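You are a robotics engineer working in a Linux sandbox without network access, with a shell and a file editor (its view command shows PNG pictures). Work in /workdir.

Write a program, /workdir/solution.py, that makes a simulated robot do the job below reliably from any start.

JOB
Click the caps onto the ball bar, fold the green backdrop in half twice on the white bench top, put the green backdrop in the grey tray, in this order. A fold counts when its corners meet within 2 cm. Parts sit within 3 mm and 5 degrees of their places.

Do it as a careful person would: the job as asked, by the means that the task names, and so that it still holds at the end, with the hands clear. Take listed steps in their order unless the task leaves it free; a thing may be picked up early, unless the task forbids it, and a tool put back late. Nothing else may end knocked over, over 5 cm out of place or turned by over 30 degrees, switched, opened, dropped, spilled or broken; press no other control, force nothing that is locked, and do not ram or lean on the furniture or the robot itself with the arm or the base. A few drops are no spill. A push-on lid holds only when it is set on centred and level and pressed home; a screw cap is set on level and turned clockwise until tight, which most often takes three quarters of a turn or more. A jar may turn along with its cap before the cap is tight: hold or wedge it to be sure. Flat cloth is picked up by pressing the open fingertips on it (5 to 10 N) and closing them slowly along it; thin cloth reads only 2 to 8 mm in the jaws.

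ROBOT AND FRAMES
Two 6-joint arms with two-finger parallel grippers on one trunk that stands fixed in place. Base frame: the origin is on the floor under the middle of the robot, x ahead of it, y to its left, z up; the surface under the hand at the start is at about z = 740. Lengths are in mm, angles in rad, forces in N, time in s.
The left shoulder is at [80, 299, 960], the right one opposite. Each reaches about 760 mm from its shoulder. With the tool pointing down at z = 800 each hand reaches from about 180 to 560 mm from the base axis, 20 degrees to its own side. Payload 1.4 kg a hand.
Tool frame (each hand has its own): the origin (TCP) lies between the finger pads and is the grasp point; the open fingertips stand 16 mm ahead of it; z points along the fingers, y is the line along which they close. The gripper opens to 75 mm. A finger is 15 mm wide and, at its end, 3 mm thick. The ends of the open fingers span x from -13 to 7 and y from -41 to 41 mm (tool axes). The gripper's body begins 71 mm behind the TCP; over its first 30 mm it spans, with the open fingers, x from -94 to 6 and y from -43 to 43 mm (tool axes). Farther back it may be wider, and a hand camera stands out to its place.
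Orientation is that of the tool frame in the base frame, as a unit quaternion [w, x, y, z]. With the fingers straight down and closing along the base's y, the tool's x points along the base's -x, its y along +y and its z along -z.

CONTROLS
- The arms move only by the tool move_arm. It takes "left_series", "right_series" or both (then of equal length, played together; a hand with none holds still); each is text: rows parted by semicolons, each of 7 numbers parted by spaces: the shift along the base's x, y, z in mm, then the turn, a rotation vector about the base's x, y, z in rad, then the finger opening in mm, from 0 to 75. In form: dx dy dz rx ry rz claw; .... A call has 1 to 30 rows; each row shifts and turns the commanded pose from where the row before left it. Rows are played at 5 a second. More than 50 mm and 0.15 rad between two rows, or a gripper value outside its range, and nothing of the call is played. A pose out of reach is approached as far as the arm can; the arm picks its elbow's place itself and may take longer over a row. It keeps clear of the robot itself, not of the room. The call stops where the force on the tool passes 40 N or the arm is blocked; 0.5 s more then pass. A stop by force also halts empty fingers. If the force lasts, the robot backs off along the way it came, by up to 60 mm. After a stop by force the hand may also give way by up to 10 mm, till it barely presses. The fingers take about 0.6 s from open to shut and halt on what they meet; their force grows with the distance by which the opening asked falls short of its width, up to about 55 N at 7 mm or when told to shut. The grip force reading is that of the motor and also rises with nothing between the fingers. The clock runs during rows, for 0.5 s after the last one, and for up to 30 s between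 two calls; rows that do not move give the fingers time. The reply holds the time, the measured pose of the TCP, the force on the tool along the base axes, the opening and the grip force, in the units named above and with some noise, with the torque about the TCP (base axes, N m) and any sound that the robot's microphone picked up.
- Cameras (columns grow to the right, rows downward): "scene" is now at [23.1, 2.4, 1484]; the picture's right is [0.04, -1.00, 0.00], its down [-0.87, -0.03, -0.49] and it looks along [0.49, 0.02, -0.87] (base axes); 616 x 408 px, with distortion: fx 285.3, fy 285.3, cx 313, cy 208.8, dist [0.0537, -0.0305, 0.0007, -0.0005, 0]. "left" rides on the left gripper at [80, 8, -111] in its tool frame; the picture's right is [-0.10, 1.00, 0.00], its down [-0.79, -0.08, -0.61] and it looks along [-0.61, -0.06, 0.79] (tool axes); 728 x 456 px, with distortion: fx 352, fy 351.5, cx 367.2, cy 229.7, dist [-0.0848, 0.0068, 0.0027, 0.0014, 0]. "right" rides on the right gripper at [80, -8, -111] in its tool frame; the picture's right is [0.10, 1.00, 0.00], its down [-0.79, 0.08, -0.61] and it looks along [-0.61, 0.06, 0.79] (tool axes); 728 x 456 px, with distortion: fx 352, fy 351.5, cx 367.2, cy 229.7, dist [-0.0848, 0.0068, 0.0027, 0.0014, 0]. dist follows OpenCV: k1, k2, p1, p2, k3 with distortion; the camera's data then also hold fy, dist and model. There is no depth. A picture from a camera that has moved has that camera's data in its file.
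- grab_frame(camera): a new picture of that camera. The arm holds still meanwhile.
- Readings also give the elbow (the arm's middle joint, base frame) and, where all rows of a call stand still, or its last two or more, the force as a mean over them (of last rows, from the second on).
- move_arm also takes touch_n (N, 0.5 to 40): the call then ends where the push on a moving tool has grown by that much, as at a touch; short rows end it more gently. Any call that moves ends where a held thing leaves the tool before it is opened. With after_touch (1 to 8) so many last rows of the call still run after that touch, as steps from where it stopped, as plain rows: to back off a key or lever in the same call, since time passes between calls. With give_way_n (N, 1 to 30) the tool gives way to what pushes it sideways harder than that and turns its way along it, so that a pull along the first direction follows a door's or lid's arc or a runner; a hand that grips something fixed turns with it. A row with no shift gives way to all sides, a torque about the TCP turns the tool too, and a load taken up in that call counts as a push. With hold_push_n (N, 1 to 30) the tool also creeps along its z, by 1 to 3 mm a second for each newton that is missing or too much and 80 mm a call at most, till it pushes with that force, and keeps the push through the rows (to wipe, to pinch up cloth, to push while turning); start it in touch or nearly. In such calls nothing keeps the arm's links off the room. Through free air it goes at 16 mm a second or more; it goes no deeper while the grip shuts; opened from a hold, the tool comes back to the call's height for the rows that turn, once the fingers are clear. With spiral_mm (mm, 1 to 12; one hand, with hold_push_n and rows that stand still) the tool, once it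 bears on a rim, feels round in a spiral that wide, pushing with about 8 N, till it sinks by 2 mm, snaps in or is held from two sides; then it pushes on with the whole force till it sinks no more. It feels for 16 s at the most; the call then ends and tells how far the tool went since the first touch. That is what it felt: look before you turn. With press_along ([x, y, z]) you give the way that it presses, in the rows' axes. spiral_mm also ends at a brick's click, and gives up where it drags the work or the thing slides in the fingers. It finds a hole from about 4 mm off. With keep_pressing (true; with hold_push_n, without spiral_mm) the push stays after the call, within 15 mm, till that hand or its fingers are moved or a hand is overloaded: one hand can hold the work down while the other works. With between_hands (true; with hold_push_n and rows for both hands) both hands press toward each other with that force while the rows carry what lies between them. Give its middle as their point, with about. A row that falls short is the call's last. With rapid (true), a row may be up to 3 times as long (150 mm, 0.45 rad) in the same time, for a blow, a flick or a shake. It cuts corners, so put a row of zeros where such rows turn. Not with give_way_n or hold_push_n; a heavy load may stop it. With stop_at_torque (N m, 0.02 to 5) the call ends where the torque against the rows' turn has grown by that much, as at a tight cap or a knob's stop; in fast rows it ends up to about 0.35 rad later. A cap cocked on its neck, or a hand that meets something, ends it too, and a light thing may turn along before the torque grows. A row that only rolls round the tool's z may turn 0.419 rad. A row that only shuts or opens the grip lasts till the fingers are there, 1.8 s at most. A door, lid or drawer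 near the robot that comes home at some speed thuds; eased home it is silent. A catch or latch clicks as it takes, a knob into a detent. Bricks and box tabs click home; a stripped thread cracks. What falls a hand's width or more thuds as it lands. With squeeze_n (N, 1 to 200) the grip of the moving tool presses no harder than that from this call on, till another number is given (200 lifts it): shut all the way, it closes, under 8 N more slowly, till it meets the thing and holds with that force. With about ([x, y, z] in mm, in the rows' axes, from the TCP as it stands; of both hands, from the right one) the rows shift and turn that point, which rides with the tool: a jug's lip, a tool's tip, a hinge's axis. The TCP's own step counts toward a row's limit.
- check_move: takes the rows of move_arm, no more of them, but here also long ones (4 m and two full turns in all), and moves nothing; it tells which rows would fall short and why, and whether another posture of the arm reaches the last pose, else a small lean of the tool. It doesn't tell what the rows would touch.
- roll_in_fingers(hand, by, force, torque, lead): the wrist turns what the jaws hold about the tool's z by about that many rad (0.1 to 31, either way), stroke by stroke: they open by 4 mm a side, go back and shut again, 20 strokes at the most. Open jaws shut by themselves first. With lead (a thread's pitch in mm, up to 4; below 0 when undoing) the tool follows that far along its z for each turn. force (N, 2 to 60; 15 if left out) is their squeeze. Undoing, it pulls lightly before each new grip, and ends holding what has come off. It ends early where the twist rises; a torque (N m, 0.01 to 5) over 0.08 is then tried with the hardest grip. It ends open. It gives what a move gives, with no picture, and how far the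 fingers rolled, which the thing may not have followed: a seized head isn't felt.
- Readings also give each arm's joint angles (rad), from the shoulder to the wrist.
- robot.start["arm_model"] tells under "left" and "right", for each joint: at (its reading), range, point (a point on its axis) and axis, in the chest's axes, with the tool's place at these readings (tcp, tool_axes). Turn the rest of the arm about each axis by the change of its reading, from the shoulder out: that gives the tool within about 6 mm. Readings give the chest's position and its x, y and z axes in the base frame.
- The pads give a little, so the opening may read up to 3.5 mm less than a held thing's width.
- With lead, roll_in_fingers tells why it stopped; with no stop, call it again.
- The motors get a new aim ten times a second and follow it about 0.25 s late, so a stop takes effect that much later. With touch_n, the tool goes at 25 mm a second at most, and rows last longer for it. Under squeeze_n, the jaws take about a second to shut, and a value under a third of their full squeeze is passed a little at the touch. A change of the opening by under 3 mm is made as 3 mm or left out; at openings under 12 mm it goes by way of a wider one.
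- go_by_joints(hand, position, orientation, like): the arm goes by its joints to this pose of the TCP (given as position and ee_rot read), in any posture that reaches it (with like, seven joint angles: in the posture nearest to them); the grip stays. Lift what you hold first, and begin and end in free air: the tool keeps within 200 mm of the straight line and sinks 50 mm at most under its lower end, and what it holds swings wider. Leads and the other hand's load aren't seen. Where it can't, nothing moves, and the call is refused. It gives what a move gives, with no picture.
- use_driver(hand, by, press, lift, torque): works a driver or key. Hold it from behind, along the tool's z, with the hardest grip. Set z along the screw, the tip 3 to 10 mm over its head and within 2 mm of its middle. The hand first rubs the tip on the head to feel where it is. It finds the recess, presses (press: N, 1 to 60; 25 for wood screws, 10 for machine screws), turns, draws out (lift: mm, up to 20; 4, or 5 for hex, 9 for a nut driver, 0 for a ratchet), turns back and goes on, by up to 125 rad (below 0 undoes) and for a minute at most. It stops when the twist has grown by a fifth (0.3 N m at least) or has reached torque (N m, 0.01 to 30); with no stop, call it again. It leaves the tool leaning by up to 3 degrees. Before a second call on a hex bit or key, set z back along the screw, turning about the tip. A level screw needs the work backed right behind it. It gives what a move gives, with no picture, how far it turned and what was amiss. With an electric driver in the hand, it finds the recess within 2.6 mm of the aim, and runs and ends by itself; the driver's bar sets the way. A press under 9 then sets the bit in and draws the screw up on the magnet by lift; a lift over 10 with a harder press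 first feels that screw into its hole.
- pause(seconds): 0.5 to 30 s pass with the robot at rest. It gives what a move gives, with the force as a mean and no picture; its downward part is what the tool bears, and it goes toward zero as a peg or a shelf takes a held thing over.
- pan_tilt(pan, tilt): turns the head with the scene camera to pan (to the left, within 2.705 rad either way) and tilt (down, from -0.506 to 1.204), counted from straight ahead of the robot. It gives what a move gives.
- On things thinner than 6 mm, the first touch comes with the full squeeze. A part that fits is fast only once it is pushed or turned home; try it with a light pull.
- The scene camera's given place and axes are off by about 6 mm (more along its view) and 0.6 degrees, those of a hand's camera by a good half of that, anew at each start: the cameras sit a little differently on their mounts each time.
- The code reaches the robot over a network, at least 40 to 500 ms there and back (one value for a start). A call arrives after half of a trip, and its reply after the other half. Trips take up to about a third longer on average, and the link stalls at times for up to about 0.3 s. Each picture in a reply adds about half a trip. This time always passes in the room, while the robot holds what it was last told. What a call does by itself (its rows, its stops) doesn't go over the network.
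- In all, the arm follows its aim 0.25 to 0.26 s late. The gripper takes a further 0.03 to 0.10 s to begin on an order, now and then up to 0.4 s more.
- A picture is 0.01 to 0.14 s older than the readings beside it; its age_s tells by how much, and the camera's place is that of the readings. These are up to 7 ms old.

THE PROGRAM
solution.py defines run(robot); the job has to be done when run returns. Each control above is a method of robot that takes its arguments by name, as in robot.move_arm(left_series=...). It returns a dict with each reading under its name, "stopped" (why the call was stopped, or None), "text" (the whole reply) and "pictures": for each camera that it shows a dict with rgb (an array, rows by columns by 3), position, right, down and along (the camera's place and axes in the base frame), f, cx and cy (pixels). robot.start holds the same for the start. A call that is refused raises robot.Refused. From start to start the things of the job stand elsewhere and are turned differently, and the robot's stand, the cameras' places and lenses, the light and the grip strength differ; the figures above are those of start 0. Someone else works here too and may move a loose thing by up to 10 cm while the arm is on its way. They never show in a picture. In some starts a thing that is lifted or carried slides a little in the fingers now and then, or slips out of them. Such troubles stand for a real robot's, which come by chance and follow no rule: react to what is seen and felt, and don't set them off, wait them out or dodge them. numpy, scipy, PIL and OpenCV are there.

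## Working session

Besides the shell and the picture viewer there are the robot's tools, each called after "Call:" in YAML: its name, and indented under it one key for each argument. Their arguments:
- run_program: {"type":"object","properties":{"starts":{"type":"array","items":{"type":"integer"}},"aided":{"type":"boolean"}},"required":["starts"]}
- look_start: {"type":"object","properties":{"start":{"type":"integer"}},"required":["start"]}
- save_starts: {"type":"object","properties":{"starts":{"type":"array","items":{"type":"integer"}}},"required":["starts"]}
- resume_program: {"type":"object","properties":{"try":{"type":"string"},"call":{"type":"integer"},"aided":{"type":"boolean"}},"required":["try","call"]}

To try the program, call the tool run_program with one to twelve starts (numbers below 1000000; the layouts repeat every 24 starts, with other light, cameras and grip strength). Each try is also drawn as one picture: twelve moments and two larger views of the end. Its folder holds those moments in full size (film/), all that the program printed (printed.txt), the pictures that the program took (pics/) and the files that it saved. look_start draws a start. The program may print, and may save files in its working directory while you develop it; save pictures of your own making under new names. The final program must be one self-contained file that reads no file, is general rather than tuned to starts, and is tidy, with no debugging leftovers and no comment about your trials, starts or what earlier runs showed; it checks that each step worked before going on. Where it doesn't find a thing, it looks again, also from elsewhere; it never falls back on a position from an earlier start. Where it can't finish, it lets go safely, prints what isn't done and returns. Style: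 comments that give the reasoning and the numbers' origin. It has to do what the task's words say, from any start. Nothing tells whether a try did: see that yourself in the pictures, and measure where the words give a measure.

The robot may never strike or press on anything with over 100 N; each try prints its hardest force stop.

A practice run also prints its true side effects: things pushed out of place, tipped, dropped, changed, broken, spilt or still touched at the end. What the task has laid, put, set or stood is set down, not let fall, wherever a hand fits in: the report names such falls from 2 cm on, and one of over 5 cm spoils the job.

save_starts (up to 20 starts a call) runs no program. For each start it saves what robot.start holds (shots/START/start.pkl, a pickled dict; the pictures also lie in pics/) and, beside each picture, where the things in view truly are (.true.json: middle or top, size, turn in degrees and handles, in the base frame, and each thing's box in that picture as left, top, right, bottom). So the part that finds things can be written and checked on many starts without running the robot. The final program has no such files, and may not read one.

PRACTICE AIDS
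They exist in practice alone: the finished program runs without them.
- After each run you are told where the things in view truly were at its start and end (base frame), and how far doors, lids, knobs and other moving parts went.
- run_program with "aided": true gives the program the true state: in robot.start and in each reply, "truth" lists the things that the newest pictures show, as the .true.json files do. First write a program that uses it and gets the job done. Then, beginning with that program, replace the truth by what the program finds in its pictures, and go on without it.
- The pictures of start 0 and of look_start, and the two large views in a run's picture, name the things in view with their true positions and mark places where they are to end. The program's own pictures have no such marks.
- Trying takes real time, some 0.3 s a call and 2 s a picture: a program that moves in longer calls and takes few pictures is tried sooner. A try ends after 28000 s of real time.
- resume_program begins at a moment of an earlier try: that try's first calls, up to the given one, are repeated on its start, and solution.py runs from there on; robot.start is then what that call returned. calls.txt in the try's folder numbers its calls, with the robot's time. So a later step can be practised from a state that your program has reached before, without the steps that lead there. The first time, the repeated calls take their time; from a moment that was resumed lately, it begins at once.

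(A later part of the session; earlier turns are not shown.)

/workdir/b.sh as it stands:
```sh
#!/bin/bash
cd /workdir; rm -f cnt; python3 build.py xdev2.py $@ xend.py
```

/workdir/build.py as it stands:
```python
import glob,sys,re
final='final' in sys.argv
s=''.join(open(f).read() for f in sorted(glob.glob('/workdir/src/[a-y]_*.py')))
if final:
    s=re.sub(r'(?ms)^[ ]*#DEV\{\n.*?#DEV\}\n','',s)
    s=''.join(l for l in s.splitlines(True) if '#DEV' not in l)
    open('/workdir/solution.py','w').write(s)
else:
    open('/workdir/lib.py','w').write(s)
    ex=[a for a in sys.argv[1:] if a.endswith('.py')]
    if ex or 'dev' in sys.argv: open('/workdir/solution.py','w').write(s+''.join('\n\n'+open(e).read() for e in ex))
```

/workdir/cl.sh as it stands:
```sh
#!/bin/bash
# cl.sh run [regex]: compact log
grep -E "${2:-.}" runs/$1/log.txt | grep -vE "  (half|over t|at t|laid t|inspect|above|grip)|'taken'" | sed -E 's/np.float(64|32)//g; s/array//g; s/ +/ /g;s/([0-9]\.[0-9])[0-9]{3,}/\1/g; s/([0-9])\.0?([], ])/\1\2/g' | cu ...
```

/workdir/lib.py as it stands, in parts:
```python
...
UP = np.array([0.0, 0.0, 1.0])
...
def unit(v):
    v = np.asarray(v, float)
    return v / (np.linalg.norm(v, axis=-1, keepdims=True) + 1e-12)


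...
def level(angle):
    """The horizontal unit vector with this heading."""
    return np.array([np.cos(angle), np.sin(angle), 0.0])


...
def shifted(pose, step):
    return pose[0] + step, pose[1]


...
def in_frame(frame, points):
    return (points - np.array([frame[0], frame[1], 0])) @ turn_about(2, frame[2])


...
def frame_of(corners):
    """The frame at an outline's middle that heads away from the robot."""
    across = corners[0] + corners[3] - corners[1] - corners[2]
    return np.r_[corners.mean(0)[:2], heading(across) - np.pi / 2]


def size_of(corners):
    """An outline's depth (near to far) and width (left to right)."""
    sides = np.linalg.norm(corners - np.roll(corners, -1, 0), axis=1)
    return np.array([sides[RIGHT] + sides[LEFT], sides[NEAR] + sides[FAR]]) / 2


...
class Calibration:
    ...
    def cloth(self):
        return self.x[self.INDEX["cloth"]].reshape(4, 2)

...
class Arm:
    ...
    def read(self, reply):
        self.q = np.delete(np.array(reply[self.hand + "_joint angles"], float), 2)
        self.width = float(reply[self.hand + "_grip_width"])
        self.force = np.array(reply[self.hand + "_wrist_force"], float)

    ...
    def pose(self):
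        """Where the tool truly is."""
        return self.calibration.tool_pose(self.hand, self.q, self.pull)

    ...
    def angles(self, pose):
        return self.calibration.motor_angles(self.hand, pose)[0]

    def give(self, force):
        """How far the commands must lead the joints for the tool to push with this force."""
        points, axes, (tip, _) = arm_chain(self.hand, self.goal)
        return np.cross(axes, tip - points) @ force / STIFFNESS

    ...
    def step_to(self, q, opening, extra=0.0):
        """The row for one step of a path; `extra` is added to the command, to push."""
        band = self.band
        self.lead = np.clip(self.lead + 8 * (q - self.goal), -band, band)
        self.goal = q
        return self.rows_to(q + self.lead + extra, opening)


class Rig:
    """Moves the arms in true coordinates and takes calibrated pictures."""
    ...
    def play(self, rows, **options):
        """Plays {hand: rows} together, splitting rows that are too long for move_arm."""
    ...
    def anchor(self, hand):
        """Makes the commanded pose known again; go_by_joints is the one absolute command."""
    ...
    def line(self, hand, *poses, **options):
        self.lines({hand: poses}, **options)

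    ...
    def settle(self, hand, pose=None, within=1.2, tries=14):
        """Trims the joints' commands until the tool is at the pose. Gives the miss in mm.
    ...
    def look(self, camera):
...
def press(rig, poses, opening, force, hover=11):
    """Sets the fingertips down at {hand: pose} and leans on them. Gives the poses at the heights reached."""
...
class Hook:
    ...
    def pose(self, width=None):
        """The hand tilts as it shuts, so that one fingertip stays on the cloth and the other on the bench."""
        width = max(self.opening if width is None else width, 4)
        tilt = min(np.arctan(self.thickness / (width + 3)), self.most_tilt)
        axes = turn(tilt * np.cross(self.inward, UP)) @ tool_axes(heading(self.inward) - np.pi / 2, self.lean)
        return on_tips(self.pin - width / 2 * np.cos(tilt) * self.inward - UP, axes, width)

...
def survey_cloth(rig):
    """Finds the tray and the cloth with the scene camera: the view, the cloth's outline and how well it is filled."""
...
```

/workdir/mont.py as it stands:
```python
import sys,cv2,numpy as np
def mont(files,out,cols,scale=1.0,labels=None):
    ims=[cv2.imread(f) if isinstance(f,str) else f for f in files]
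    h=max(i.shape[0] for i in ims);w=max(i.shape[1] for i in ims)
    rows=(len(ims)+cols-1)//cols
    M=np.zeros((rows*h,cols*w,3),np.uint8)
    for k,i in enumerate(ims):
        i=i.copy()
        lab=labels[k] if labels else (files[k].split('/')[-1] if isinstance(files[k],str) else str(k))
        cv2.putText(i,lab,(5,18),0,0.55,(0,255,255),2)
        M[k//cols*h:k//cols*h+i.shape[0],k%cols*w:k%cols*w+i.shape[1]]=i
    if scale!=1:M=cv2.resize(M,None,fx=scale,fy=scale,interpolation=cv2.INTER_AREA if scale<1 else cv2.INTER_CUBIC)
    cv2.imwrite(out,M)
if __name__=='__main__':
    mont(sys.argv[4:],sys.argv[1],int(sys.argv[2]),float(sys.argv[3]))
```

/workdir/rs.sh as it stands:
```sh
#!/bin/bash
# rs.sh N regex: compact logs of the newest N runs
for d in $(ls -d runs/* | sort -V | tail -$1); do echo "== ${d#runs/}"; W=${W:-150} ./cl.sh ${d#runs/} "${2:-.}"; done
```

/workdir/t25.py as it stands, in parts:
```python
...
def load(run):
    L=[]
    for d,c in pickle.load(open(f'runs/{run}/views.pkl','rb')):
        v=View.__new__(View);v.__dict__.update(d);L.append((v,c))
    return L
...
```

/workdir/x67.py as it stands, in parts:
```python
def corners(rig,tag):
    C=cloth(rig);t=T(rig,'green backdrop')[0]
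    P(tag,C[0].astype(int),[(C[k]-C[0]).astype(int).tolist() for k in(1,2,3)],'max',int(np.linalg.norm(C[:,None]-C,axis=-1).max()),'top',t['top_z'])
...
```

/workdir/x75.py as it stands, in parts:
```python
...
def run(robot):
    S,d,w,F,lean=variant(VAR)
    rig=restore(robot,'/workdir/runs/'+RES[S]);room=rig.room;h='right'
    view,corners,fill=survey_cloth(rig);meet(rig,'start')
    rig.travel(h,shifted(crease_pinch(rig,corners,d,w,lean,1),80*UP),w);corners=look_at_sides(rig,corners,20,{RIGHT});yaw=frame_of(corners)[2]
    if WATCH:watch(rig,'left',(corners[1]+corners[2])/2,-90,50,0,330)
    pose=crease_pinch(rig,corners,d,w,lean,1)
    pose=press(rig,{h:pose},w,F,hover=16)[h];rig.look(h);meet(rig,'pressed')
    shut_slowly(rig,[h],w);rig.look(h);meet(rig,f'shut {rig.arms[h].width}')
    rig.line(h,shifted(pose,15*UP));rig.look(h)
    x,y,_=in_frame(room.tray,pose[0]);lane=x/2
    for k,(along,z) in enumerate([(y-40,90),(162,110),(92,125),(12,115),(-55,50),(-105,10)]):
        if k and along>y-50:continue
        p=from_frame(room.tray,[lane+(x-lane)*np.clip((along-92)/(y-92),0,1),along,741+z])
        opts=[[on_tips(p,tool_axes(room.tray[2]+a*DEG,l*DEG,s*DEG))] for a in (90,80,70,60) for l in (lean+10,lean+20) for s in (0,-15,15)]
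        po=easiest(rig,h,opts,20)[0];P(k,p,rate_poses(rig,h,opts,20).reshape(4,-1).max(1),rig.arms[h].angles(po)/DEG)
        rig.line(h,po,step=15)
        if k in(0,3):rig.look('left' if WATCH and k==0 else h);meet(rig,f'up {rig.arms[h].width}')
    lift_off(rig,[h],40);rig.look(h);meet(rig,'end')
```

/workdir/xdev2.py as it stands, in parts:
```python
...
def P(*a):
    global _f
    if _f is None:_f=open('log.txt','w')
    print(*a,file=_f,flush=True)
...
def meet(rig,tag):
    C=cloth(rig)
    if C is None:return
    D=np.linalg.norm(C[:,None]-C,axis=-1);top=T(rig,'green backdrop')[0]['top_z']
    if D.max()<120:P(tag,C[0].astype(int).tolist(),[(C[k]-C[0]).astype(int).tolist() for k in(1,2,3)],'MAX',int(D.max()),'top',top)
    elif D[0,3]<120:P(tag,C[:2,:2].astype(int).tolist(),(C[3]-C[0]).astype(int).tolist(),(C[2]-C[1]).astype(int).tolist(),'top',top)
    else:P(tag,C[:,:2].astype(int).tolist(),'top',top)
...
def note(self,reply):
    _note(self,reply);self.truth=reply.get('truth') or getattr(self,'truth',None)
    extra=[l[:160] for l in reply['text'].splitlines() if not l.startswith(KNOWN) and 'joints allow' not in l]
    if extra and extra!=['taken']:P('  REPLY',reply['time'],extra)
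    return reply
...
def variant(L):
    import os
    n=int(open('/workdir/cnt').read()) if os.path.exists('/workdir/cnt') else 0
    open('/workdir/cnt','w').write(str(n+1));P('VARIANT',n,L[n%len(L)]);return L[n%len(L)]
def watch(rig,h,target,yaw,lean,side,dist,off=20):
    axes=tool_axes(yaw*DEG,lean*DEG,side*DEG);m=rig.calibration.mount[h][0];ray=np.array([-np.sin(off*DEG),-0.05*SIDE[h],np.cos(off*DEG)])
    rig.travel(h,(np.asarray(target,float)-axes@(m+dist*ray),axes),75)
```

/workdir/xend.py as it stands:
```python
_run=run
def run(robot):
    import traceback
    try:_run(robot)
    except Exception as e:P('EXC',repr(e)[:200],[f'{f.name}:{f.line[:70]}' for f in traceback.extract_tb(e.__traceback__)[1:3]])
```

Call:
resume_program:
  try: "155_start4"
  call: 145
  aided: true

```text
start 4: the program ran to its end; ended at 282 s after 29 calls; force stops 0; side effects: none; picture: runs/158_start4/film.png
truly, at the start (base frame, mm): sphere cap middle [381.0, 436.0, 759.0], turned -113.0 degrees; sphere cap middle [459.0, 395.0, 759.0], turned 19.0 degrees; sphere cap middle [662.0, 305.0, 759.0], turned 58.0 degrees; sphere cap middle [773.0, 303.0, 759.0], turned 151.0 degrees; green backdrop middle [551.0, 37.0, 741.0], its own corners [[384.0, 213.0, 741.0], [413.0, -165.0, 741.0], [720.0, -139.0, 741.0], [687.0, 237.0, 742.0]], 99% lying open; white bench top top [598.0, -295.0, 740.0], turned -90.0 degrees; tray top [534.0, -341.0, 744.0], turned -90.0 degrees; ball bar middle [483.0, 290.0, 771.0], turned -90.0 degrees
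truly, at the end (base frame, mm): sphere cap middle [381.0, 436.0, 759.0], turned -113.0 degrees; sphere cap middle [459.0, 395.0, 759.0], turned 19.0 degrees; sphere cap middle [662.0, 305.0, 759.0], turned 58.0 degrees; sphere cap middle [773.0, 303.0, 759.0], turned 151.0 degrees; green backdrop middle [489.0, -368.0, 751.0], its own corners [[566.0, -274.0, 745.0], [588.0, -342.0, 748.0], [581.0, -294.0, 748.0], [565.0, -278.0, 748.0]], 27% lying open; white bench top top [598.0, -295.0, 740.0], turned -90.0 degrees; tray top [534.0, -341.0, 744.0], turned -90.0 degrees; hexagon post middle [509.0, -546.0, 776.0], turned -90.0 degrees; hexagon post middle [451.0, -546.0, 776.0], turned -90.0 degrees; grey tray middle [534.0, -341.0, 752.0], turned -90.0 degrees; post holder middle [538.0, -575.0, 747.0], turned -90.0 degrees; hexagon post middle [509.0, -604.0, 776.0], turned -90.0 degrees; hexagon post middle [451.0, -604.0, 776.0], turned -90.0 degrees; hexagon post middle [567.0, -604.0, 776.0], turned -90.0 degrees; cage base plate middle [578.0, -780.0, 747.0], turned -90.0 degrees; long cage bar middle [360.0, -780.0, 748.0], turned -90.0 degrees
```

Call:
resume_program:
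  try: "155_start4"
  call: 145
  aided: true

```text
start 4: the program ran to its end; ended at 278 s after 27 calls; force stops 0; side effects: none; picture: runs/159_start4/film.png
truly, at the start (base frame, mm): sphere cap middle [381.0, 436.0, 759.0], turned -113.0 degrees; sphere cap middle [459.0, 395.0, 759.0], turned 19.0 degrees; sphere cap middle [662.0, 305.0, 759.0], turned 58.0 degrees; sphere cap middle [773.0, 303.0, 759.0], turned 151.0 degrees; green backdrop middle [551.0, 37.0, 741.0], its own corners [[384.0, 213.0, 741.0], [413.0, -165.0, 741.0], [720.0, -139.0, 741.0], [687.0, 237.0, 742.0]], 99% lying open; white bench top top [598.0, -295.0, 740.0], turned -90.0 degrees; tray top [534.0, -341.0, 744.0], turned -90.0 degrees; ball bar middle [483.0, 290.0, 771.0], turned -90.0 degrees
truly, at the end (base frame, mm): sphere cap middle [381.0, 436.0, 759.0], turned -113.0 degrees; sphere cap middle [459.0, 395.0, 759.0], turned 19.0 degrees; sphere cap middle [662.0, 305.0, 759.0], turned 58.0 degrees; sphere cap middle [773.0, 303.0, 759.0], turned 151.0 degrees; green backdrop middle [486.0, -354.0, 748.0], its own corners [[553.0, -254.0, 745.0], [561.0, -272.0, 755.0], [556.0, -259.0, 749.0], [553.0, -260.0, 747.0]], 26% lying open; white bench top top [598.0, -295.0, 740.0], turned -90.0 degrees; tray top [534.0, -341.0, 744.0], turned -90.0 degrees; hexagon post middle [509.0, -546.0, 776.0], turned -90.0 degrees; hexagon post middle [451.0, -546.0, 776.0], turned -90.0 degrees; grey tray middle [534.0, -341.0, 752.0], turned -90.0 degrees; post holder middle [538.0, -575.0, 747.0], turned -90.0 degrees; hexagon post middle [509.0, -604.0, 776.0], turned -90.0 degrees; hexagon post middle [451.0, -604.0, 776.0], turned -90.0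 degrees; hexagon post middle [567.0, -604.0, 776.0], turned -90.0 degrees; cage base plate middle [578.0, -780.0, 747.0], turned -90.0 degrees; long cage bar middle [360.0, -780.0, 748.0], turned -90.0 degrees
```

Call:
resume_program:
  try: "155_start1"
  call: 128
  aided: true

```text
start 1: the program ran to its end; ended at 287 s after 27 calls; force stops 0; side effects: none; picture: runs/160_start1/film.png
truly, at the start (base frame, mm): sphere cap middle [388.0, 440.0, 759.0], turned -104.0 degrees; sphere cap middle [473.0, 442.0, 759.0], turned -176.0 degrees; sphere cap middle [641.0, 232.0, 759.0], turned 90.0 degrees; sphere cap middle [644.0, 425.0, 759.0], turned -149.0 degrees; green backdrop middle [479.0, 13.0, 741.0], its own corners [[302.0, 180.0, 741.0], [352.0, -196.0, 741.0], [657.0, -154.0, 741.0], [604.0, 221.0, 742.0]], 99% lying open; white bench top top [548.0, -295.0, 740.0], turned -90.0 degrees; tray top [464.0, -370.0, 744.0], turned -88.0 degrees; ball bar middle [433.0, 290.0, 771.0], turned -90.0 degrees; grey tray middle [464.0, -370.0, 752.0], turned -88.0 degrees
truly, at the end (base frame, mm): sphere cap middle [388.0, 440.0, 759.0], turned -104.0 degrees; sphere cap middle [473.0, 442.0, 759.0], turned -176.0 degrees; sphere cap middle [641.0, 232.0, 759.0], turned 90.0 degrees; sphere cap middle [644.0, 425.0, 759.0], turned -149.0 degrees; green backdrop middle [437.0, -381.0, 749.0], its own corners [[509.0, -285.0, 745.0], [507.0, -312.0, 753.0], [502.0, -282.0, 751.0], [509.0, -286.0, 747.0]], 26% lying open; white bench top top [548.0, -295.0, 740.0], turned -90.0 degrees; tray top [464.0, -370.0, 744.0], turned -88.0 degrees; hexagon post middle [459.0, -546.0, 776.0], turned -90.0 degrees; hexagon post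 middle [401.0, -546.0, 776.0], turned -90.0 degrees; hexagon post middle [517.0, -546.0, 776.0], turned -90.0 degrees; grey tray middle [464.0, -370.0, 752.0], turned -88.0 degrees; post holder middle [488.0, -575.0, 747.0], turned -90.0 degrees; hexagon post middle [459.0, -604.0, 776.0], turned -90.0 degrees; hexagon post middle [401.0, -604.0, 776.0], turned -90.0 degrees; hexagon post middle [575.0, -546.0, 776.0], turned -90.0 degrees; hexagon post middle [575.0, -604.0, 776.0], turned -90.0 degrees
```

Call:
resume_program:
  try: "155_start8"
  call: 126
  aided: true

```text
start 8: the program ran to its end; ended at 294 s after 28 calls; force stops 0; side effects: none; picture: runs/161_start8/film.png
truly, at the start (base frame, mm): sphere cap middle [396.0, 356.0, 759.0], turned -61.0 degrees; sphere cap middle [517.0, 349.0, 759.0], turned 155.0 degrees; sphere cap middle [564.0, 278.0, 759.0], turned 156.0 degrees; sphere cap middle [723.0, 272.0, 759.0], turned 1.0 degrees; green backdrop middle [544.0, -51.0, 741.0], its own corners [[375.0, 124.0, 741.0], [408.0, -254.0, 741.0], [714.0, -226.0, 741.0], [679.0, 150.0, 742.0]], 99% lying open; white bench top top [648.0, -395.0, 740.0], turned -90.0 degrees; tray top [537.0, -461.0, 744.0], turned -85.0 degrees; ball bar middle [533.0, 190.0, 771.0], turned -90.0 degrees
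truly, at the end (base frame, mm): sphere cap middle [396.0, 356.0, 759.0], turned -61.0 degrees; sphere cap middle [517.0, 349.0, 759.0], turned 155.0 degrees; sphere cap middle [564.0, 278.0, 759.0], turned 156.0 degrees; sphere cap middle [723.0, 272.0, 759.0], turned 1.0 degrees; green backdrop middle [510.0, -468.0, 749.0], its own corners [[570.0, -367.0, 745.0], [564.0, -393.0, 752.0], [563.0, -356.0, 749.0], [569.0, -369.0, 747.0]], 26% lying open; white bench top top [648.0, -395.0, 740.0], turned -90.0 degrees; tray top [537.0, -461.0, 744.0], turned -85.0 degrees; hexagon post middle [501.0, -646.0, 776.0], turned -90.0 degrees; grey tray middle [537.0, -461.0, 752.0], turned -85.0 degrees; hexagon post middle [501.0, -704.0, 776.0], turned -90.0 degrees; post holder middle [588.0, -675.0, 747.0], turned -90.0 degrees; hexagon post middle [559.0, -704.0, 776.0], turned -90.0 degrees; hexagon post middle [675.0, -646.0, 776.0], turned -90.0 degrees; hexagon post middle [675.0, -704.0, 776.0], turned -90.0 degrees; long cage bar middle [410.0, -880.0, 748.0], turned -90.0 degrees; cage base plate middle [628.0, -880.0, 747.0], turned -90.0 degrees
```

```bash
cd /workdir && ./rs.sh 5 "VARI|start|shut|up|end|EXC|REPLY"; python3 mont.py v/a.png 5 0.4 $(for d in $(ls -d runs/* | sort -V | tail -5); do ls $d/pics/*.png | sort -t/ -k4 -n | tail -1; done)
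```

```text
== 157_start4
VARIANT 0 (4, 0, 45, 11, 10)
start [523, 65, 741] [[1, -12, 10], [0, 6, 6], [0, -4, 2]] MAX 18 top 768.0
shut 5.3 [515, 63, 741] [[2, -10, 11], [-1, 6, 5], [0, -4, 2]] MAX 17 top 759.0
up 4.6 [510, -1, 741] [[4, -9, 9], [-1, 6, 8], [0, -3, 2]] MAX 15 top 842.0
up 4.6 [546, -175, 741] [[5, -6, 11], [-1, 5, 1], [1, -3, 2]] MAX 16 top 867.0
end [550, -248, 745] [[4, -10, 11], [-1, 4, 4], [0, -3, 2]] MAX 16 top 766.0
== 158_start4
VARIANT 1 (4, 12, 45, 11, 10)
start [523, 65, 741] [[1, -12, 10], [0, 6, 6], [0, -4, 2]] MAX 18 top 768.0
 REPLY 258 ['stopped in row 1 (right hand): the held thing left the tool; the commanded pose is now the measured one']
shut 4.3 [525, 55, 741] [[0, -17, 10], [0, 4, 10], [0, -4, 2]] MAX 21 top 778.0
up 3.8 [530, -22, 741] [[-3, -55, 4], [0, -1, 9], [-2, -3, 2]] MAX 55 top 846.0
up 3.8 [559, -196, 747] [[6, -76, 19], [12, -17, 20], [-1, 2, 12]] MAX 78 top 873.0
end [566, -274, 745] [[22, -68, 3], [15, -20, 3], [-1, -4, 3]] MAX 71 top 786.0
== 159_start4
VARIANT 2 (4, 4, 32, 11, 10)
start [523, 65, 741] [[1, -12, 10], [0, 6, 6], [0, -4, 2]] MAX 18 top 768.0
shut 3.4 [525, 59, 741] [[0, -11, 11], [0, 5, 9], [0, -4, 2]] MAX 16 top 764.0
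up 3.4 [524, -16, 741] [[3, -14, 10], [2, 2, 9], [0, -4, 3]] MAX 17 top 845.0
up 3.4 [559, -187, 742] [[5, -12, 28], [1, -2, 12], [-1, -2, 10]] MAX 30 top 870.0
end [553, -254, 745] [[8, -18, 10], [3, -5, 4], [0, -6, 2]] MAX 22 top 766.0
== 160_start1
VARIANT 3 (1, 4, 40, 11, 10)
start [502, 74, 741] [[-11, -11, 9], [-7, 0, 4], [-1, -4, 2]] MAX 17 top 768.0
shut 1.9 [503, 65, 741] [[-11, -10, 10], [-7, 2, 4], [-1, -2, 2]] MAX 17 top 774.0
up 1.9 [497, -9, 741] [[-10, -23, 14], [-8, 2, 6], [-1, -2, 2]] MAX 28 top 843.0
up 1.9 [502, -210, 742] [[-2, -20, 32], [-7, 4, 1], [-1, 0, 3]] MAX 39 top 866.0
end [509, -285, 745] [[-2, -27, 8], [-7, 3, 6], [0, -1, 2]] MAX 30 top 773.0
== 161_start8
VARIANT 4 (8, 4, 40, 11, 10)
start [550, -13, 741] [[-3, -10, 10], [-2, 8, 3], [0, -3, 2]] MAX 19 top 770.0
shut 1.9 [551, -23, 741] [[-3, -10, 10], [-2, 9, 4], [0, -3, 2]] MAX 19 top 772.0
up 1.9 [545, -87, 741] [[-2, -25, 11], [-4, 9, 4], [-1, -3, 2]] MAX 34 top 844.0
up 1.9 [565, -296, 744] [[-6, -23, 23], [-6, 11, -1], [-1, -1, 2]] MAX 41 top 866.0
end [570, -367, 745] [[-6, -26, 7], [-7, 11, 4], [-1, -2, 2]] MAX 37 top 778.0
```

View /workdir/v/a.png

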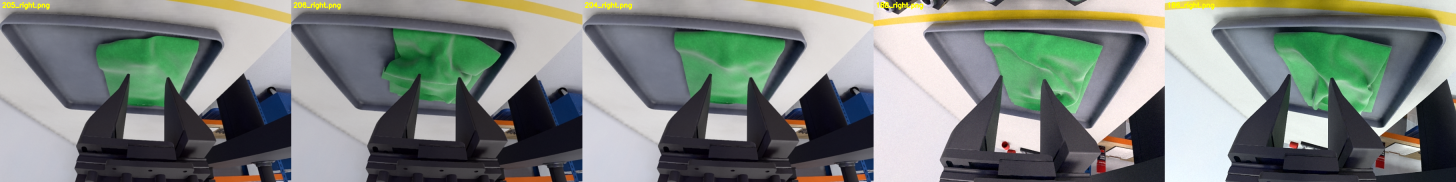

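```bash
cd /workdir; python3 - <<'E'
s=open('x75.py').read()
s=s.replace("S,d,w,F,lean=variant(VAR)","S,d,w,F,lean,sweep=variant(VAR)")
s=s.replace("    pose=press(rig,{h:pose},w,F,hover=16)[h];rig.look(h);meet(rig,'pressed')\n","""    C=cloth(rig);P('len',in_frame(frame_of(corners),C[0])[1]-in_frame(frame_of(corners),(corners[1]+corners[2])/2)[1],size_of(corners))
    arm=rig.arms[h];out=-sweep*level(yaw+np.pi/2)
    rig.line(h,*[shifted(pose,out+z*UP) for z in (25,21,18)],step=15);rig.settle(h,shifted(pose,out+18*UP),tries=3)
    rows=[arm.step_to(arm.angles(shifted(pose,s*(out+18*UP))),w) for s in (.75,.5,.25,0)]+[arm.step_to(arm.angles(pose),w,arm.give(-s*F*UP)) for s in (.5,1,1)]
    rig.play({h:rows});P('press',arm.pose[0]-pose[0]);pose=shifted(pose,(arm.pose[0][2]-pose[0][2])*UP);rig.look(h);meet(rig,'pressed')
""")
open('x75.py','w').write(s)
E
cat > xv.py <<'E'
WATCH=0
VAR=[(1,-2,50,14,10,0),(1,2,50,14,10,14),(8,-2,50,14,10,0),(8,2,50,14,10,14)]
E
./b.sh xv.py x75.py
```

```text
(no output)
```

Call:
resume_program:
  try: "155_start1"
  call: 128
  aided: true

```text
start 1: the program ran to its end; ended at 294 s after 29 calls; force stops 0; side effects: none; picture: runs/162_start1/film.png
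truly, at the start (base frame, mm): sphere cap middle [388.0, 440.0, 759.0], turned -104.0 degrees; sphere cap middle [473.0, 442.0, 759.0], turned -176.0 degrees; sphere cap middle [641.0, 232.0, 759.0], turned 90.0 degrees; sphere cap middle [644.0, 425.0, 759.0], turned -149.0 degrees; green backdrop middle [479.0, 13.0, 741.0], its own corners [[302.0, 180.0, 741.0], [352.0, -196.0, 741.0], [657.0, -154.0, 741.0], [604.0, 221.0, 742.0]], 99% lying open; white bench top top [548.0, -295.0, 740.0], turned -90.0 degrees; tray top [464.0, -370.0, 744.0], turned -88.0 degrees; ball bar middle [433.0, 290.0, 771.0], turned -90.0 degrees; grey tray middle [464.0, -370.0, 752.0], turned -88.0 degrees
truly, at the end (base frame, mm): sphere cap middle [388.0, 440.0, 759.0], turned -104.0 degrees; sphere cap middle [473.0, 442.0, 759.0], turned -176.0 degrees; sphere cap middle [641.0, 232.0, 759.0], turned 90.0 degrees; sphere cap middle [644.0, 425.0, 759.0], turned -149.0 degrees; green backdrop middle [442.0, -379.0, 750.0], its own corners [[527.0, -294.0, 745.0], [519.0, -312.0, 753.0], [518.0, -291.0, 751.0], [526.0, -296.0, 747.0]], 25% lying open; white bench top top [548.0, -295.0, 740.0], turned -90.0 degrees; tray top [464.0, -370.0, 744.0], turned -88.0 degrees; hexagon post middle [459.0, -546.0, 776.0], turned -90.0 degrees; hexagon post middle [401.0, -546.0, 776.0], turned -90.0 degrees; hexagon post middle [517.0, -546.0, 776.0], turned -90.0 degrees; grey tray middle [464.0, -370.0, 752.0], turned -88.0 degrees; post holder middle [488.0, -575.0, 747.0], turned -90.0 degrees; hexagon post middle [459.0, -604.0, 776.0], turned -90.0 degrees; hexagon post middle [401.0, -604.0, 776.0], turned -90.0 degrees; hexagon post middle [575.0, -546.0, 776.0], turned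 -90.0 degrees; hexagon post middle [575.0, -604.0, 776.0], turned -90.0 degrees
```

Call:
resume_program:
  try: "155_start1"
  call: 128
  aided: true

```text
start 1: the program ran to its end; ended at 291 s after 29 calls; force stops 0; side effects: none; picture: runs/163_start1/film.png
truly, at the start (base frame, mm): sphere cap middle [388.0, 440.0, 759.0], turned -104.0 degrees; sphere cap middle [473.0, 442.0, 759.0], turned -176.0 degrees; sphere cap middle [641.0, 232.0, 759.0], turned 90.0 degrees; sphere cap middle [644.0, 425.0, 759.0], turned -149.0 degrees; green backdrop middle [479.0, 13.0, 741.0], its own corners [[302.0, 180.0, 741.0], [352.0, -196.0, 741.0], [657.0, -154.0, 741.0], [604.0, 221.0, 742.0]], 99% lying open; white bench top top [548.0, -295.0, 740.0], turned -90.0 degrees; tray top [464.0, -370.0, 744.0], turned -88.0 degrees; ball bar middle [433.0, 290.0, 771.0], turned -90.0 degrees; grey tray middle [464.0, -370.0, 752.0], turned -88.0 degrees
truly, at the end (base frame, mm): sphere cap middle [388.0, 440.0, 759.0], turned -104.0 degrees; sphere cap middle [473.0, 442.0, 759.0], turned -176.0 degrees; sphere cap middle [641.0, 232.0, 759.0], turned 90.0 degrees; sphere cap middle [644.0, 425.0, 759.0], turned -149.0 degrees; green backdrop middle [442.0, -377.0, 750.0], its own corners [[521.0, -282.0, 745.0], [515.0, -306.0, 753.0], [511.0, -284.0, 751.0], [519.0, -290.0, 748.0]], 24% lying open; white bench top top [548.0, -295.0, 740.0], turned -90.0 degrees; tray top [464.0, -370.0, 744.0], turned -88.0 degrees; hexagon post middle [459.0, -546.0, 776.0], turned -90.0 degrees; hexagon post middle [401.0, -546.0, 776.0], turned -90.0 degrees; hexagon post middle [517.0, -546.0, 776.0], turned -90.0 degrees; grey tray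 middle [464.0, -370.0, 752.0], turned -88.0 degrees; post holder middle [488.0, -575.0, 747.0], turned -90.0 degrees; hexagon post middle [459.0, -604.0, 776.0], turned -90.0 degrees; hexagon post middle [401.0, -604.0, 776.0], turned -90.0 degrees; hexagon post middle [575.0, -546.0, 776.0], turned -90.0 degrees; hexagon post middle [575.0, -604.0, 776.0], turned -90.0 degrees
```

Call:
resume_program:
  try: "155_start8"
  call: 126
  aided: true

```text
start 8: the program ran to its end; ended at 301 s after 30 calls; force stops 0; side effects: none; picture: runs/164_start8/film.png
truly, at the start (base frame, mm): sphere cap middle [396.0, 356.0, 759.0], turned -61.0 degrees; sphere cap middle [517.0, 349.0, 759.0], turned 155.0 degrees; sphere cap middle [564.0, 278.0, 759.0], turned 156.0 degrees; sphere cap middle [723.0, 272.0, 759.0], turned 1.0 degrees; green backdrop middle [544.0, -51.0, 741.0], its own corners [[375.0, 124.0, 741.0], [408.0, -254.0, 741.0], [714.0, -226.0, 741.0], [679.0, 150.0, 742.0]], 99% lying open; white bench top top [648.0, -395.0, 740.0], turned -90.0 degrees; tray top [537.0, -461.0, 744.0], turned -85.0 degrees; ball bar middle [533.0, 190.0, 771.0], turned -90.0 degrees
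truly, at the end (base frame, mm): sphere cap middle [396.0, 356.0, 759.0], turned -61.0 degrees; sphere cap middle [517.0, 349.0, 759.0], turned 155.0 degrees; sphere cap middle [564.0, 278.0, 759.0], turned 156.0 degrees; sphere cap middle [723.0, 272.0, 759.0], turned 1.0 degrees; green backdrop middle [519.0, -470.0, 749.0], its own corners [[583.0, -370.0, 745.0], [604.0, -406.0, 755.0], [582.0, -368.0, 749.0], [583.0, -371.0, 747.0]], 26% lying open; white bench top top [648.0, -395.0, 740.0], turned -90.0 degrees; tray top [537.0, -461.0, 744.0], turned -85.0 degrees; hexagon post middle [501.0, -646.0, 776.0], turned -90.0 degrees; grey tray middle [537.0, -461.0, 752.0], turned -85.0 degrees; hexagon post middle [501.0, -704.0, 776.0], turned -90.0 degrees; post holder middle [588.0, -675.0, 747.0], turned -90.0 degrees; hexagon post middle [559.0, -704.0, 776.0], turned -90.0 degrees; hexagon post middle [675.0, -646.0, 776.0], turned -90.0 degrees; hexagon post middle [675.0, -704.0, 776.0], turned -90.0 degrees; long cage bar middle [410.0, -880.0, 748.0], turned -90.0 degrees; cage base plate middle [628.0, -880.0, 747.0], turned -90.0 degrees
```

Call:
resume_program:
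  try: "155_start8"
  call: 126
  aided: true

```text
start 8: the program ran to its end; ended at 298 s after 30 calls; force stops 0; side effects: none; picture: runs/165_start8/film.png
truly, at the start (base frame, mm): sphere cap middle [396.0, 356.0, 759.0], turned -61.0 degrees; sphere cap middle [517.0, 349.0, 759.0], turned 155.0 degrees; sphere cap middle [564.0, 278.0, 759.0], turned 156.0 degrees; sphere cap middle [723.0, 272.0, 759.0], turned 1.0 degrees; green backdrop middle [544.0, -51.0, 741.0], its own corners [[375.0, 124.0, 741.0], [408.0, -254.0, 741.0], [714.0, -226.0, 741.0], [679.0, 150.0, 742.0]], 99% lying open; white bench top top [648.0, -395.0, 740.0], turned -90.0 degrees; tray top [537.0, -461.0, 744.0], turned -85.0 degrees; ball bar middle [533.0, 190.0, 771.0], turned -90.0 degrees
truly, at the end (base frame, mm): sphere cap middle [396.0, 356.0, 759.0], turned -61.0 degrees; sphere cap middle [517.0, 349.0, 759.0], turned 155.0 degrees; sphere cap middle [564.0, 278.0, 759.0], turned 156.0 degrees; sphere cap middle [723.0, 272.0, 759.0], turned 1.0 degrees; green backdrop middle [526.0, -467.0, 752.0], its own corners [[604.0, -377.0, 745.0], [601.0, -408.0, 754.0], [596.0, -368.0, 749.0], [603.0, -380.0, 747.0]], 24% lying open; white bench top top [648.0, -395.0, 740.0], turned -90.0 degrees; tray top [535.0, -461.0, 744.0], turned -85.0 degrees; hexagon post middle [501.0, -646.0, 776.0], turned -90.0 degrees; hexagon post middle [559.0, -646.0, 776.0], turned -90.0 degrees; grey tray middle [535.0, -461.0, 752.0], turned -85.0 degrees; hexagon post middle [501.0, -704.0, 776.0], turned -90.0 degrees; post holder middle [588.0, -675.0, 747.0], turned -90.0 degrees; hexagon post middle [559.0, -704.0, 776.0], turned -90.0 degrees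; hexagon post middle [675.0, -646.0, 776.0], turned -90.0 degrees; hexagon post middle [675.0, -704.0, 776.0], turned -90.0 degrees; long cage bar middle [410.0, -880.0, 748.0], turned -90.0 degrees
```

```bash
cd /workdir && ./rs.sh 4 "VARI|len|press|shut|up|end|EXC|REPLY"; cat cr.py; python3 cr.py 250 90 480 230 1.5 4 $(for d in $(ls -d runs/* | sort -V | tail -4); do ls $d/pics/*.png | sort -t/ -k4 -n | tail -6 | sed -n '1,4p'; done)
```

```text
== 162_start1
VARIANT 0 (1, -2, 50, 14, 10, 0)
len 193.1 [158.1 199.7]
press [ 0.1 2.5 -0.4]
pressed [502, 73, 741] [[-10, -12, 9], [-7, 1, 4], [-1, -3, 2]] MAX 18 top 768.0
shut 3.5 [501, 64, 741] [[-11, -11, 9], [-8, 1, 5], [-1, -3, 2]] MAX 17 top 770.0
up 3.5 [497, -27, 741] [[-12, -13, 8], [-6, 3, 8], [-1, -3, 2]] MAX 19 top 849.0
up 3.2 [513, -225, 753] [[-12, -10, 21], [-7, 5, 3], [-1, 0, 5]] MAX 26 top 876.0
end [527, -294, 745] [[-8, -18, 8], [-9, 3, 6], [-1, -2, 2]] MAX 21 top 788.0
== 163_start1
VARIANT 1 (1, 2, 50, 14, 10, 14)
len 193.5 [158 199.2]
press [-3.3 -5.1 -1.3]
pressed [502, 74, 741] [[-11, -10, 9], [-7, 0, 4], [-1, -4, 2]] MAX 17 top 767.0
shut 3.5 [504, 68, 741] [[-11, -10, 9], [-7, 1, 5], [-1, -3, 2]] MAX 17 top 778.0
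up 3.2 [492, -10, 741] [[-13, -21, 10], [-8, -1, 4], [-2, -6, 2]] MAX 26 top 860.0
up 3.2 [509, -219, 742] [[-8, -16, 31], [-10, -1, 8], [-2, -5, 11]] MAX 35 top 886.0
end [521, -282, 745] [[-6, -24, 8], [-10, -2, 6], [-2, -8, 3]] MAX 26 top 779.0
== 164_start8
VARIANT 2 (8, -2, 50, 14, 10, 0)
len 187.4 [151.1 196.8]
press [-1.8 -1 -5.5]
pressed [550, -13, 741] [[-3, -10, 10], [-2, 8, 3], [0, -3, 2]] MAX 19 top 769.0
shut 4.6 [550, -23, 741] [[-3, -9, 10], [-2, 9, 4], [0, -2, 2]] MAX 19 top 772.0
up 3.8 [540, -87, 741] [[5, -31, 7], [-2, 6, 11], [0, -2, 2]] MAX 37 top 850.0
up 3.8 [576, -299, 742] [[13, -35, 30], [-2, 1, 5], [-1, -2, 5]] MAX 47 top 876.0
end [583, -370, 745] [[21, -36, 10], [-1, 2, 4], [0, -1, 2]] MAX 44 top 772.0
== 165_start8
VARIANT 3 (8, 2, 50, 14, 10, 14)
len 187.4 [151.3 189.6]
press [-3.1 -2.6 -6.6]
pressed [550, -13, 741] [[-3, -9, 10], [-2, 9, 3], [0, -3, 2]] MAX 19 top 770.0
shut 2.7 [551, -15, 741] [[-3, -13, 11], [-2, 8, 3], [0, -3, 2]] MAX 22 top 778.0
up 2.7 [545, -100, 741] [[-7, -35, 7], [-3, 9, 13], [-1, -2, 2]] MAX 44 top 860.0
up 2.7 [589, -316, 752] [[-7, -26, 23], [-8, 9, -3], [-2, -1, 6]] MAX 43 top 887.0
end [604, -377, 745] [[-3, -31, 9], [-8, 9, 4], [-1, -3, 2]] MAX 40 top 783.0
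import sys,cv2,numpy as np
x0,y0,x1,y1,s,cols=[float(a) for a in sys.argv[1:7]];ims=[]
for f in sys.argv[7:]:
    im=cv2.imread(f)[int(y0):int(y1),int(x0):int(x1)];im=cv2.resize(im,None,fx=s,fy=s,interpolation=cv2.INTER_CUBIC)
    im=(255*(im/255.)**.7).astype(np.uint8);cv2.putText(im,f.split('/')[-1][:-4],(2,12),0,.45,(0,0,255),1);ims.append(im)
cols=int(cols)
while len(ims)%cols:ims.append(ims[0]*0)
cv2.imwrite('/workdir/v/a.png',np.vstack([np.hstack(ims[i:i+cols]) for i in range(0,len(ims),cols)]))
```

View /workdir/v/a.png

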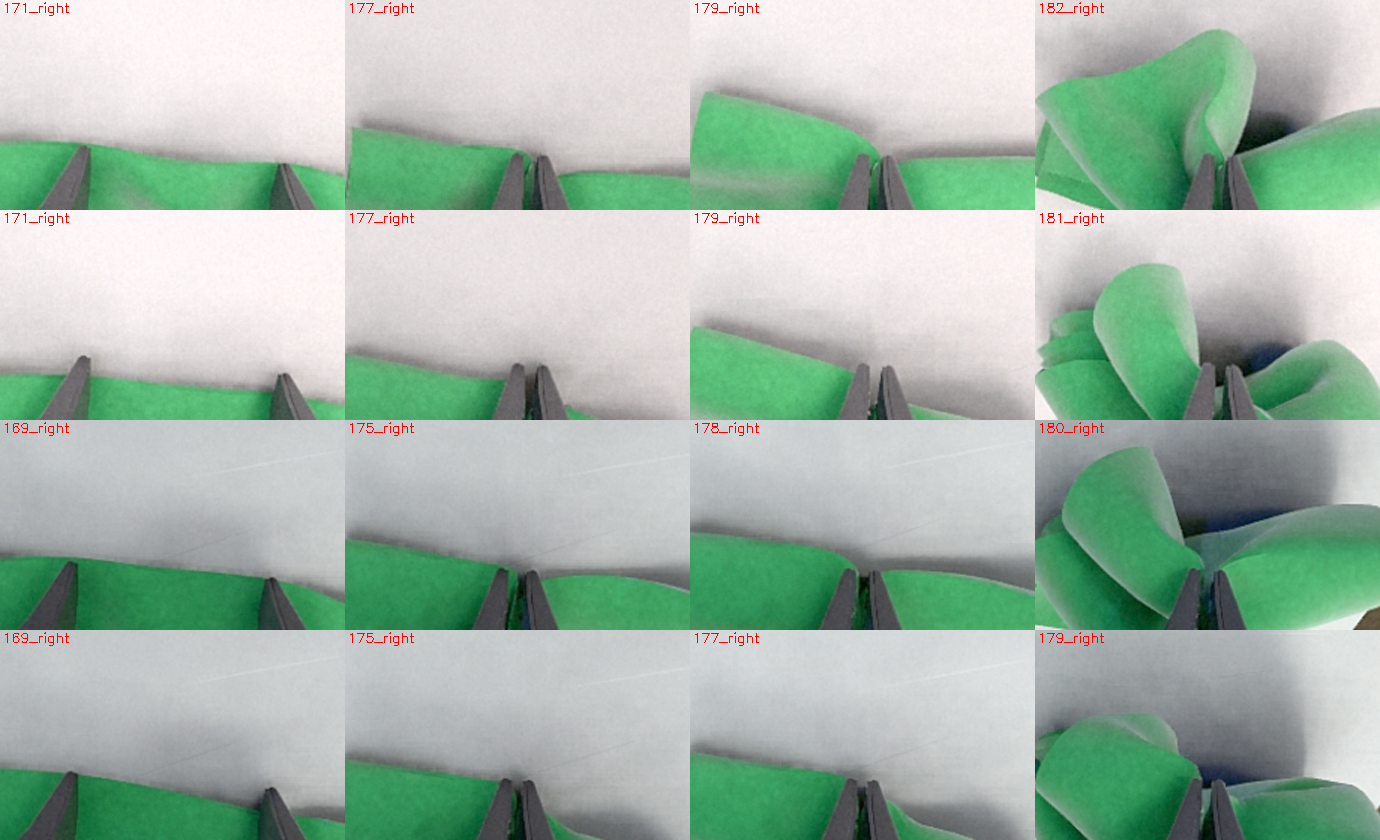

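```bash
cd /workdir; cat >> xdev2.py <<'E'
def restore2(robot,path):
    rig=Rig(robot);d=pickle.load(open(path,'rb'));rig.calibration.__dict__.update(d[0])
    rig.room.__dict__.update(pickle.load(open(path+'.room','rb')))
    rig.note(robot.start)
    for h,a in rig.arms.items():a.adrift=True;a.opening=min(75,round(a.width));rig.anchor(h)
    return rig
E
cat > x76.py <<'E'
def run(robot):
    rig=restore2(robot,'/workdir/runs/'+variant(VAR));h='right'
    view,corners,fill=survey_cloth(rig);meet(rig,'start');P(corners)
    t=corners[3]+20*unit(corners[0]-corners[3])+10*unit(corners[2]-corners[3])
    for yaw,lean,side,dist,o in [(0,0,0,190,25),(-80,10,0,190,20),(-70,40,0,230,10),(0,10,-25,190,25)]:
        try:watch(rig,h,t,yaw,lean,side,dist,o)
        except Stopped as e:P(e);continue
        v=rig.look(h);P(rig.arms[h].pose[0],v.project(cloth(rig)) if hasattr(v,'project') else '')
E
cat > xv.py <<'E'
VAR=['155_start8/state2.pkl','155_start1/state2.pkl']
E
./b.sh xv.py x76.py; tail -2 runs/161_start8/calls.txt; tail -1 runs/162_start1/calls.txt; grep -n "def \|^class " src/b_vision.py
```

```text
153 293.7 s move_arm
154 294.1 s grab_frame
157 293.5 s grab_frame
25:def gripper_parts(opening):
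37:def grown(mask, pixels):
42:class View:
45:    def __init__(self, camera, picture):
63:    def flat(self, points, pose=None):
69:    def distort(self, flat):
79:    def pixels(self, points, pose=None):
82:    def on_plane(self, pixels, z):
92:    def sample(image, pixels, outside):
98:    def sees(self, points):
101:    def cover(self, bodies, pose=None, grow=0):
110:    def outline(self, body, pose=None, gap=4, whole=False):
133:    def find_edges(self, kind, pixels, normals, reach, hidden):
150:def robust_step(misfit, x, prior, step, scale, noise=1.5):
164:def nudged(pose, x):
172:def nominal_mount(hand):
180:def fit_mount(view):
199:        def misfit(y):
217:def cap_body(centre, axis):
223:def bar_bodies(bar, eye, capped):
240:def search_bar(view, poses):
258:def find_bar(view):
271:def match_cap(view, caps, reach):
290:def fit_cap(view, cap, ways, spread):
309:        def misfit(y):
317:def fit_resting_cap(view, cap):
322:def find_cap(view, near, reach):
335:def end_brightness(view, cap):
359:def raised(points, z=CLOTH_Z):
364:def rectangle(frame, depth, width):
368:def frame_of(corners):
374:def size_of(corners):
380:def find_cloth(view, on_bench, z=CLOTH_Z):
399:def fit_line(points, scale):
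409:def find_border(view, points, inward, reach):
420:def crossing(first, second):
425:def find_corner(view, corners, k, doubt, span=70.0):
445:def fit_outline(view, corners, doubt, z=CLOTH_Z + 2):
468:def lies_at(view, corners, margin=10):
481:def tray_body(tray):
486:def find_tray(view, near):
503:        def misfit(y):
517:class Calibration:
532:    def __init__(self):
544:    def bar(self):
548:    def cloth(self):
551:    def set_landmark(self, name, value, spread):
557:    def loosen(self, name, spread):
562:    def joint_error(self, hand, q, pull, x=None):
566:    def tool_pose(self, hand, q, pull, x=None):
571:    def motor_angles(self, hand, pose, pull=0.0):
577:    def camera_pose(self, view, x=None):
586:    def local_problem(self, view, landmark):
591:        def local(values):
603:    def absorb(self, link, prior, step, information):
610:    def see_bar(self, view, capped=(), unsure=()):
621:        def edges(x, reach):
672:            def misfit(y):
684:    def see_cloth(self, view):
690:        def pixels(x):
705:        def misfit(x):
```

Call:
resume_program:
  try: "161_start8"
  call: 154
  aided: true

```text
start 8: the program ran to its end; ended at 322 s after 18 calls; force stops 0; side effects: none; picture: runs/166_start8/film.png
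truly, at the start (base frame, mm): sphere cap middle [396.0, 356.0, 759.0], turned -61.0 degrees; sphere cap middle [517.0, 349.0, 759.0], turned 155.0 degrees; sphere cap middle [564.0, 278.0, 759.0], turned 156.0 degrees; sphere cap middle [723.0, 272.0, 759.0], turned 1.0 degrees; green backdrop middle [544.0, -51.0, 741.0], its own corners [[375.0, 124.0, 741.0], [408.0, -254.0, 741.0], [714.0, -226.0, 741.0], [679.0, 150.0, 742.0]], 99% lying open; white bench top top [648.0, -395.0, 740.0], turned -90.0 degrees; tray top [537.0, -461.0, 744.0], turned -85.0 degrees; ball bar middle [533.0, 190.0, 771.0], turned -90.0 degrees
truly, at the end (base frame, mm): sphere cap middle [396.0, 356.0, 759.0], turned -61.0 degrees; sphere cap middle [517.0, 349.0, 759.0], turned 155.0 degrees; sphere cap middle [564.0, 278.0, 759.0], turned 156.0 degrees; sphere cap middle [723.0, 272.0, 759.0], turned 1.0 degrees; green backdrop middle [510.0, -468.0, 749.0], its own corners [[570.0, -367.0, 745.0], [564.0, -393.0, 751.0], [563.0, -356.0, 749.0], [570.0, -369.0, 747.0]], 26% lying open; white bench top top [648.0, -395.0, 740.0], turned -90.0 degrees; tray top [537.0, -461.0, 744.0], turned -85.0 degrees; grey tray middle [537.0, -461.0, 752.0], turned -85.0 degrees; hexagon post middle [559.0, -646.0, 776.0], turned -90.0 degrees; hexagon post middle [501.0, -646.0, 776.0], turned -90.0 degrees; hexagon post middle [617.0, -646.0, 776.0], turned -90.0 degrees; hexagon post middle [675.0, -646.0, 776.0], turned -90.0 degrees; post holder middle [588.0, -675.0, 747.0], turned -90.0 degrees; hexagon post middle [559.0, -704.0, 776.0], turned -90.0 degrees; hexagon post middle [501.0, -704.0, 776.0], turned -90.0 degrees; hexagon post middle [617.0, -704.0, 776.0], turned -90.0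 degrees
```

Call:
resume_program:
  try: "162_start1"
  call: 157
  aided: true

```text
start 1: the program ran to its end; ended at 319 s after 18 calls; force stops 0; side effects: none; picture: runs/167_start1/film.png
truly, at the start (base frame, mm): sphere cap middle [388.0, 440.0, 759.0], turned -104.0 degrees; sphere cap middle [473.0, 442.0, 759.0], turned -176.0 degrees; sphere cap middle [641.0, 232.0, 759.0], turned 90.0 degrees; sphere cap middle [644.0, 425.0, 759.0], turned -149.0 degrees; green backdrop middle [479.0, 13.0, 741.0], its own corners [[302.0, 180.0, 741.0], [352.0, -196.0, 741.0], [657.0, -154.0, 741.0], [604.0, 221.0, 742.0]], 99% lying open; white bench top top [548.0, -295.0, 740.0], turned -90.0 degrees; tray top [464.0, -370.0, 744.0], turned -88.0 degrees; ball bar middle [433.0, 290.0, 771.0], turned -90.0 degrees; grey tray middle [464.0, -370.0, 752.0], turned -88.0 degrees
truly, at the end (base frame, mm): sphere cap middle [388.0, 440.0, 759.0], turned -104.0 degrees; sphere cap middle [473.0, 442.0, 759.0], turned -176.0 degrees; sphere cap middle [641.0, 232.0, 759.0], turned 90.0 degrees; sphere cap middle [644.0, 425.0, 759.0], turned -149.0 degrees; green backdrop middle [442.0, -379.0, 750.0], its own corners [[527.0, -294.0, 745.0], [519.0, -312.0, 753.0], [518.0, -291.0, 751.0], [526.0, -296.0, 747.0]], 25% lying open; white bench top top [548.0, -295.0, 740.0], turned -90.0 degrees; tray top [464.0, -370.0, 744.0], turned -88.0 degrees; grey tray middle [464.0, -370.0, 752.0], turned -88.0 degrees; hexagon post middle [517.0, -546.0, 776.0], turned -90.0 degrees; hexagon post middle [459.0, -546.0, 776.0], turned -90.0 degrees; hexagon post middle [575.0, -546.0, 776.0], turned -90.0 degrees; post holder middle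 [488.0, -575.0, 747.0], turned -90.0 degrees; hexagon post middle [517.0, -604.0, 776.0], turned -90.0 degrees; hexagon post middle [459.0, -604.0, 776.0], turned -90.0 degrees; hexagon post middle [575.0, -604.0, 776.0], turned -90.0 degrees; hexagon post middle [401.0, -604.0, 776.0], turned -90.0 degrees
```

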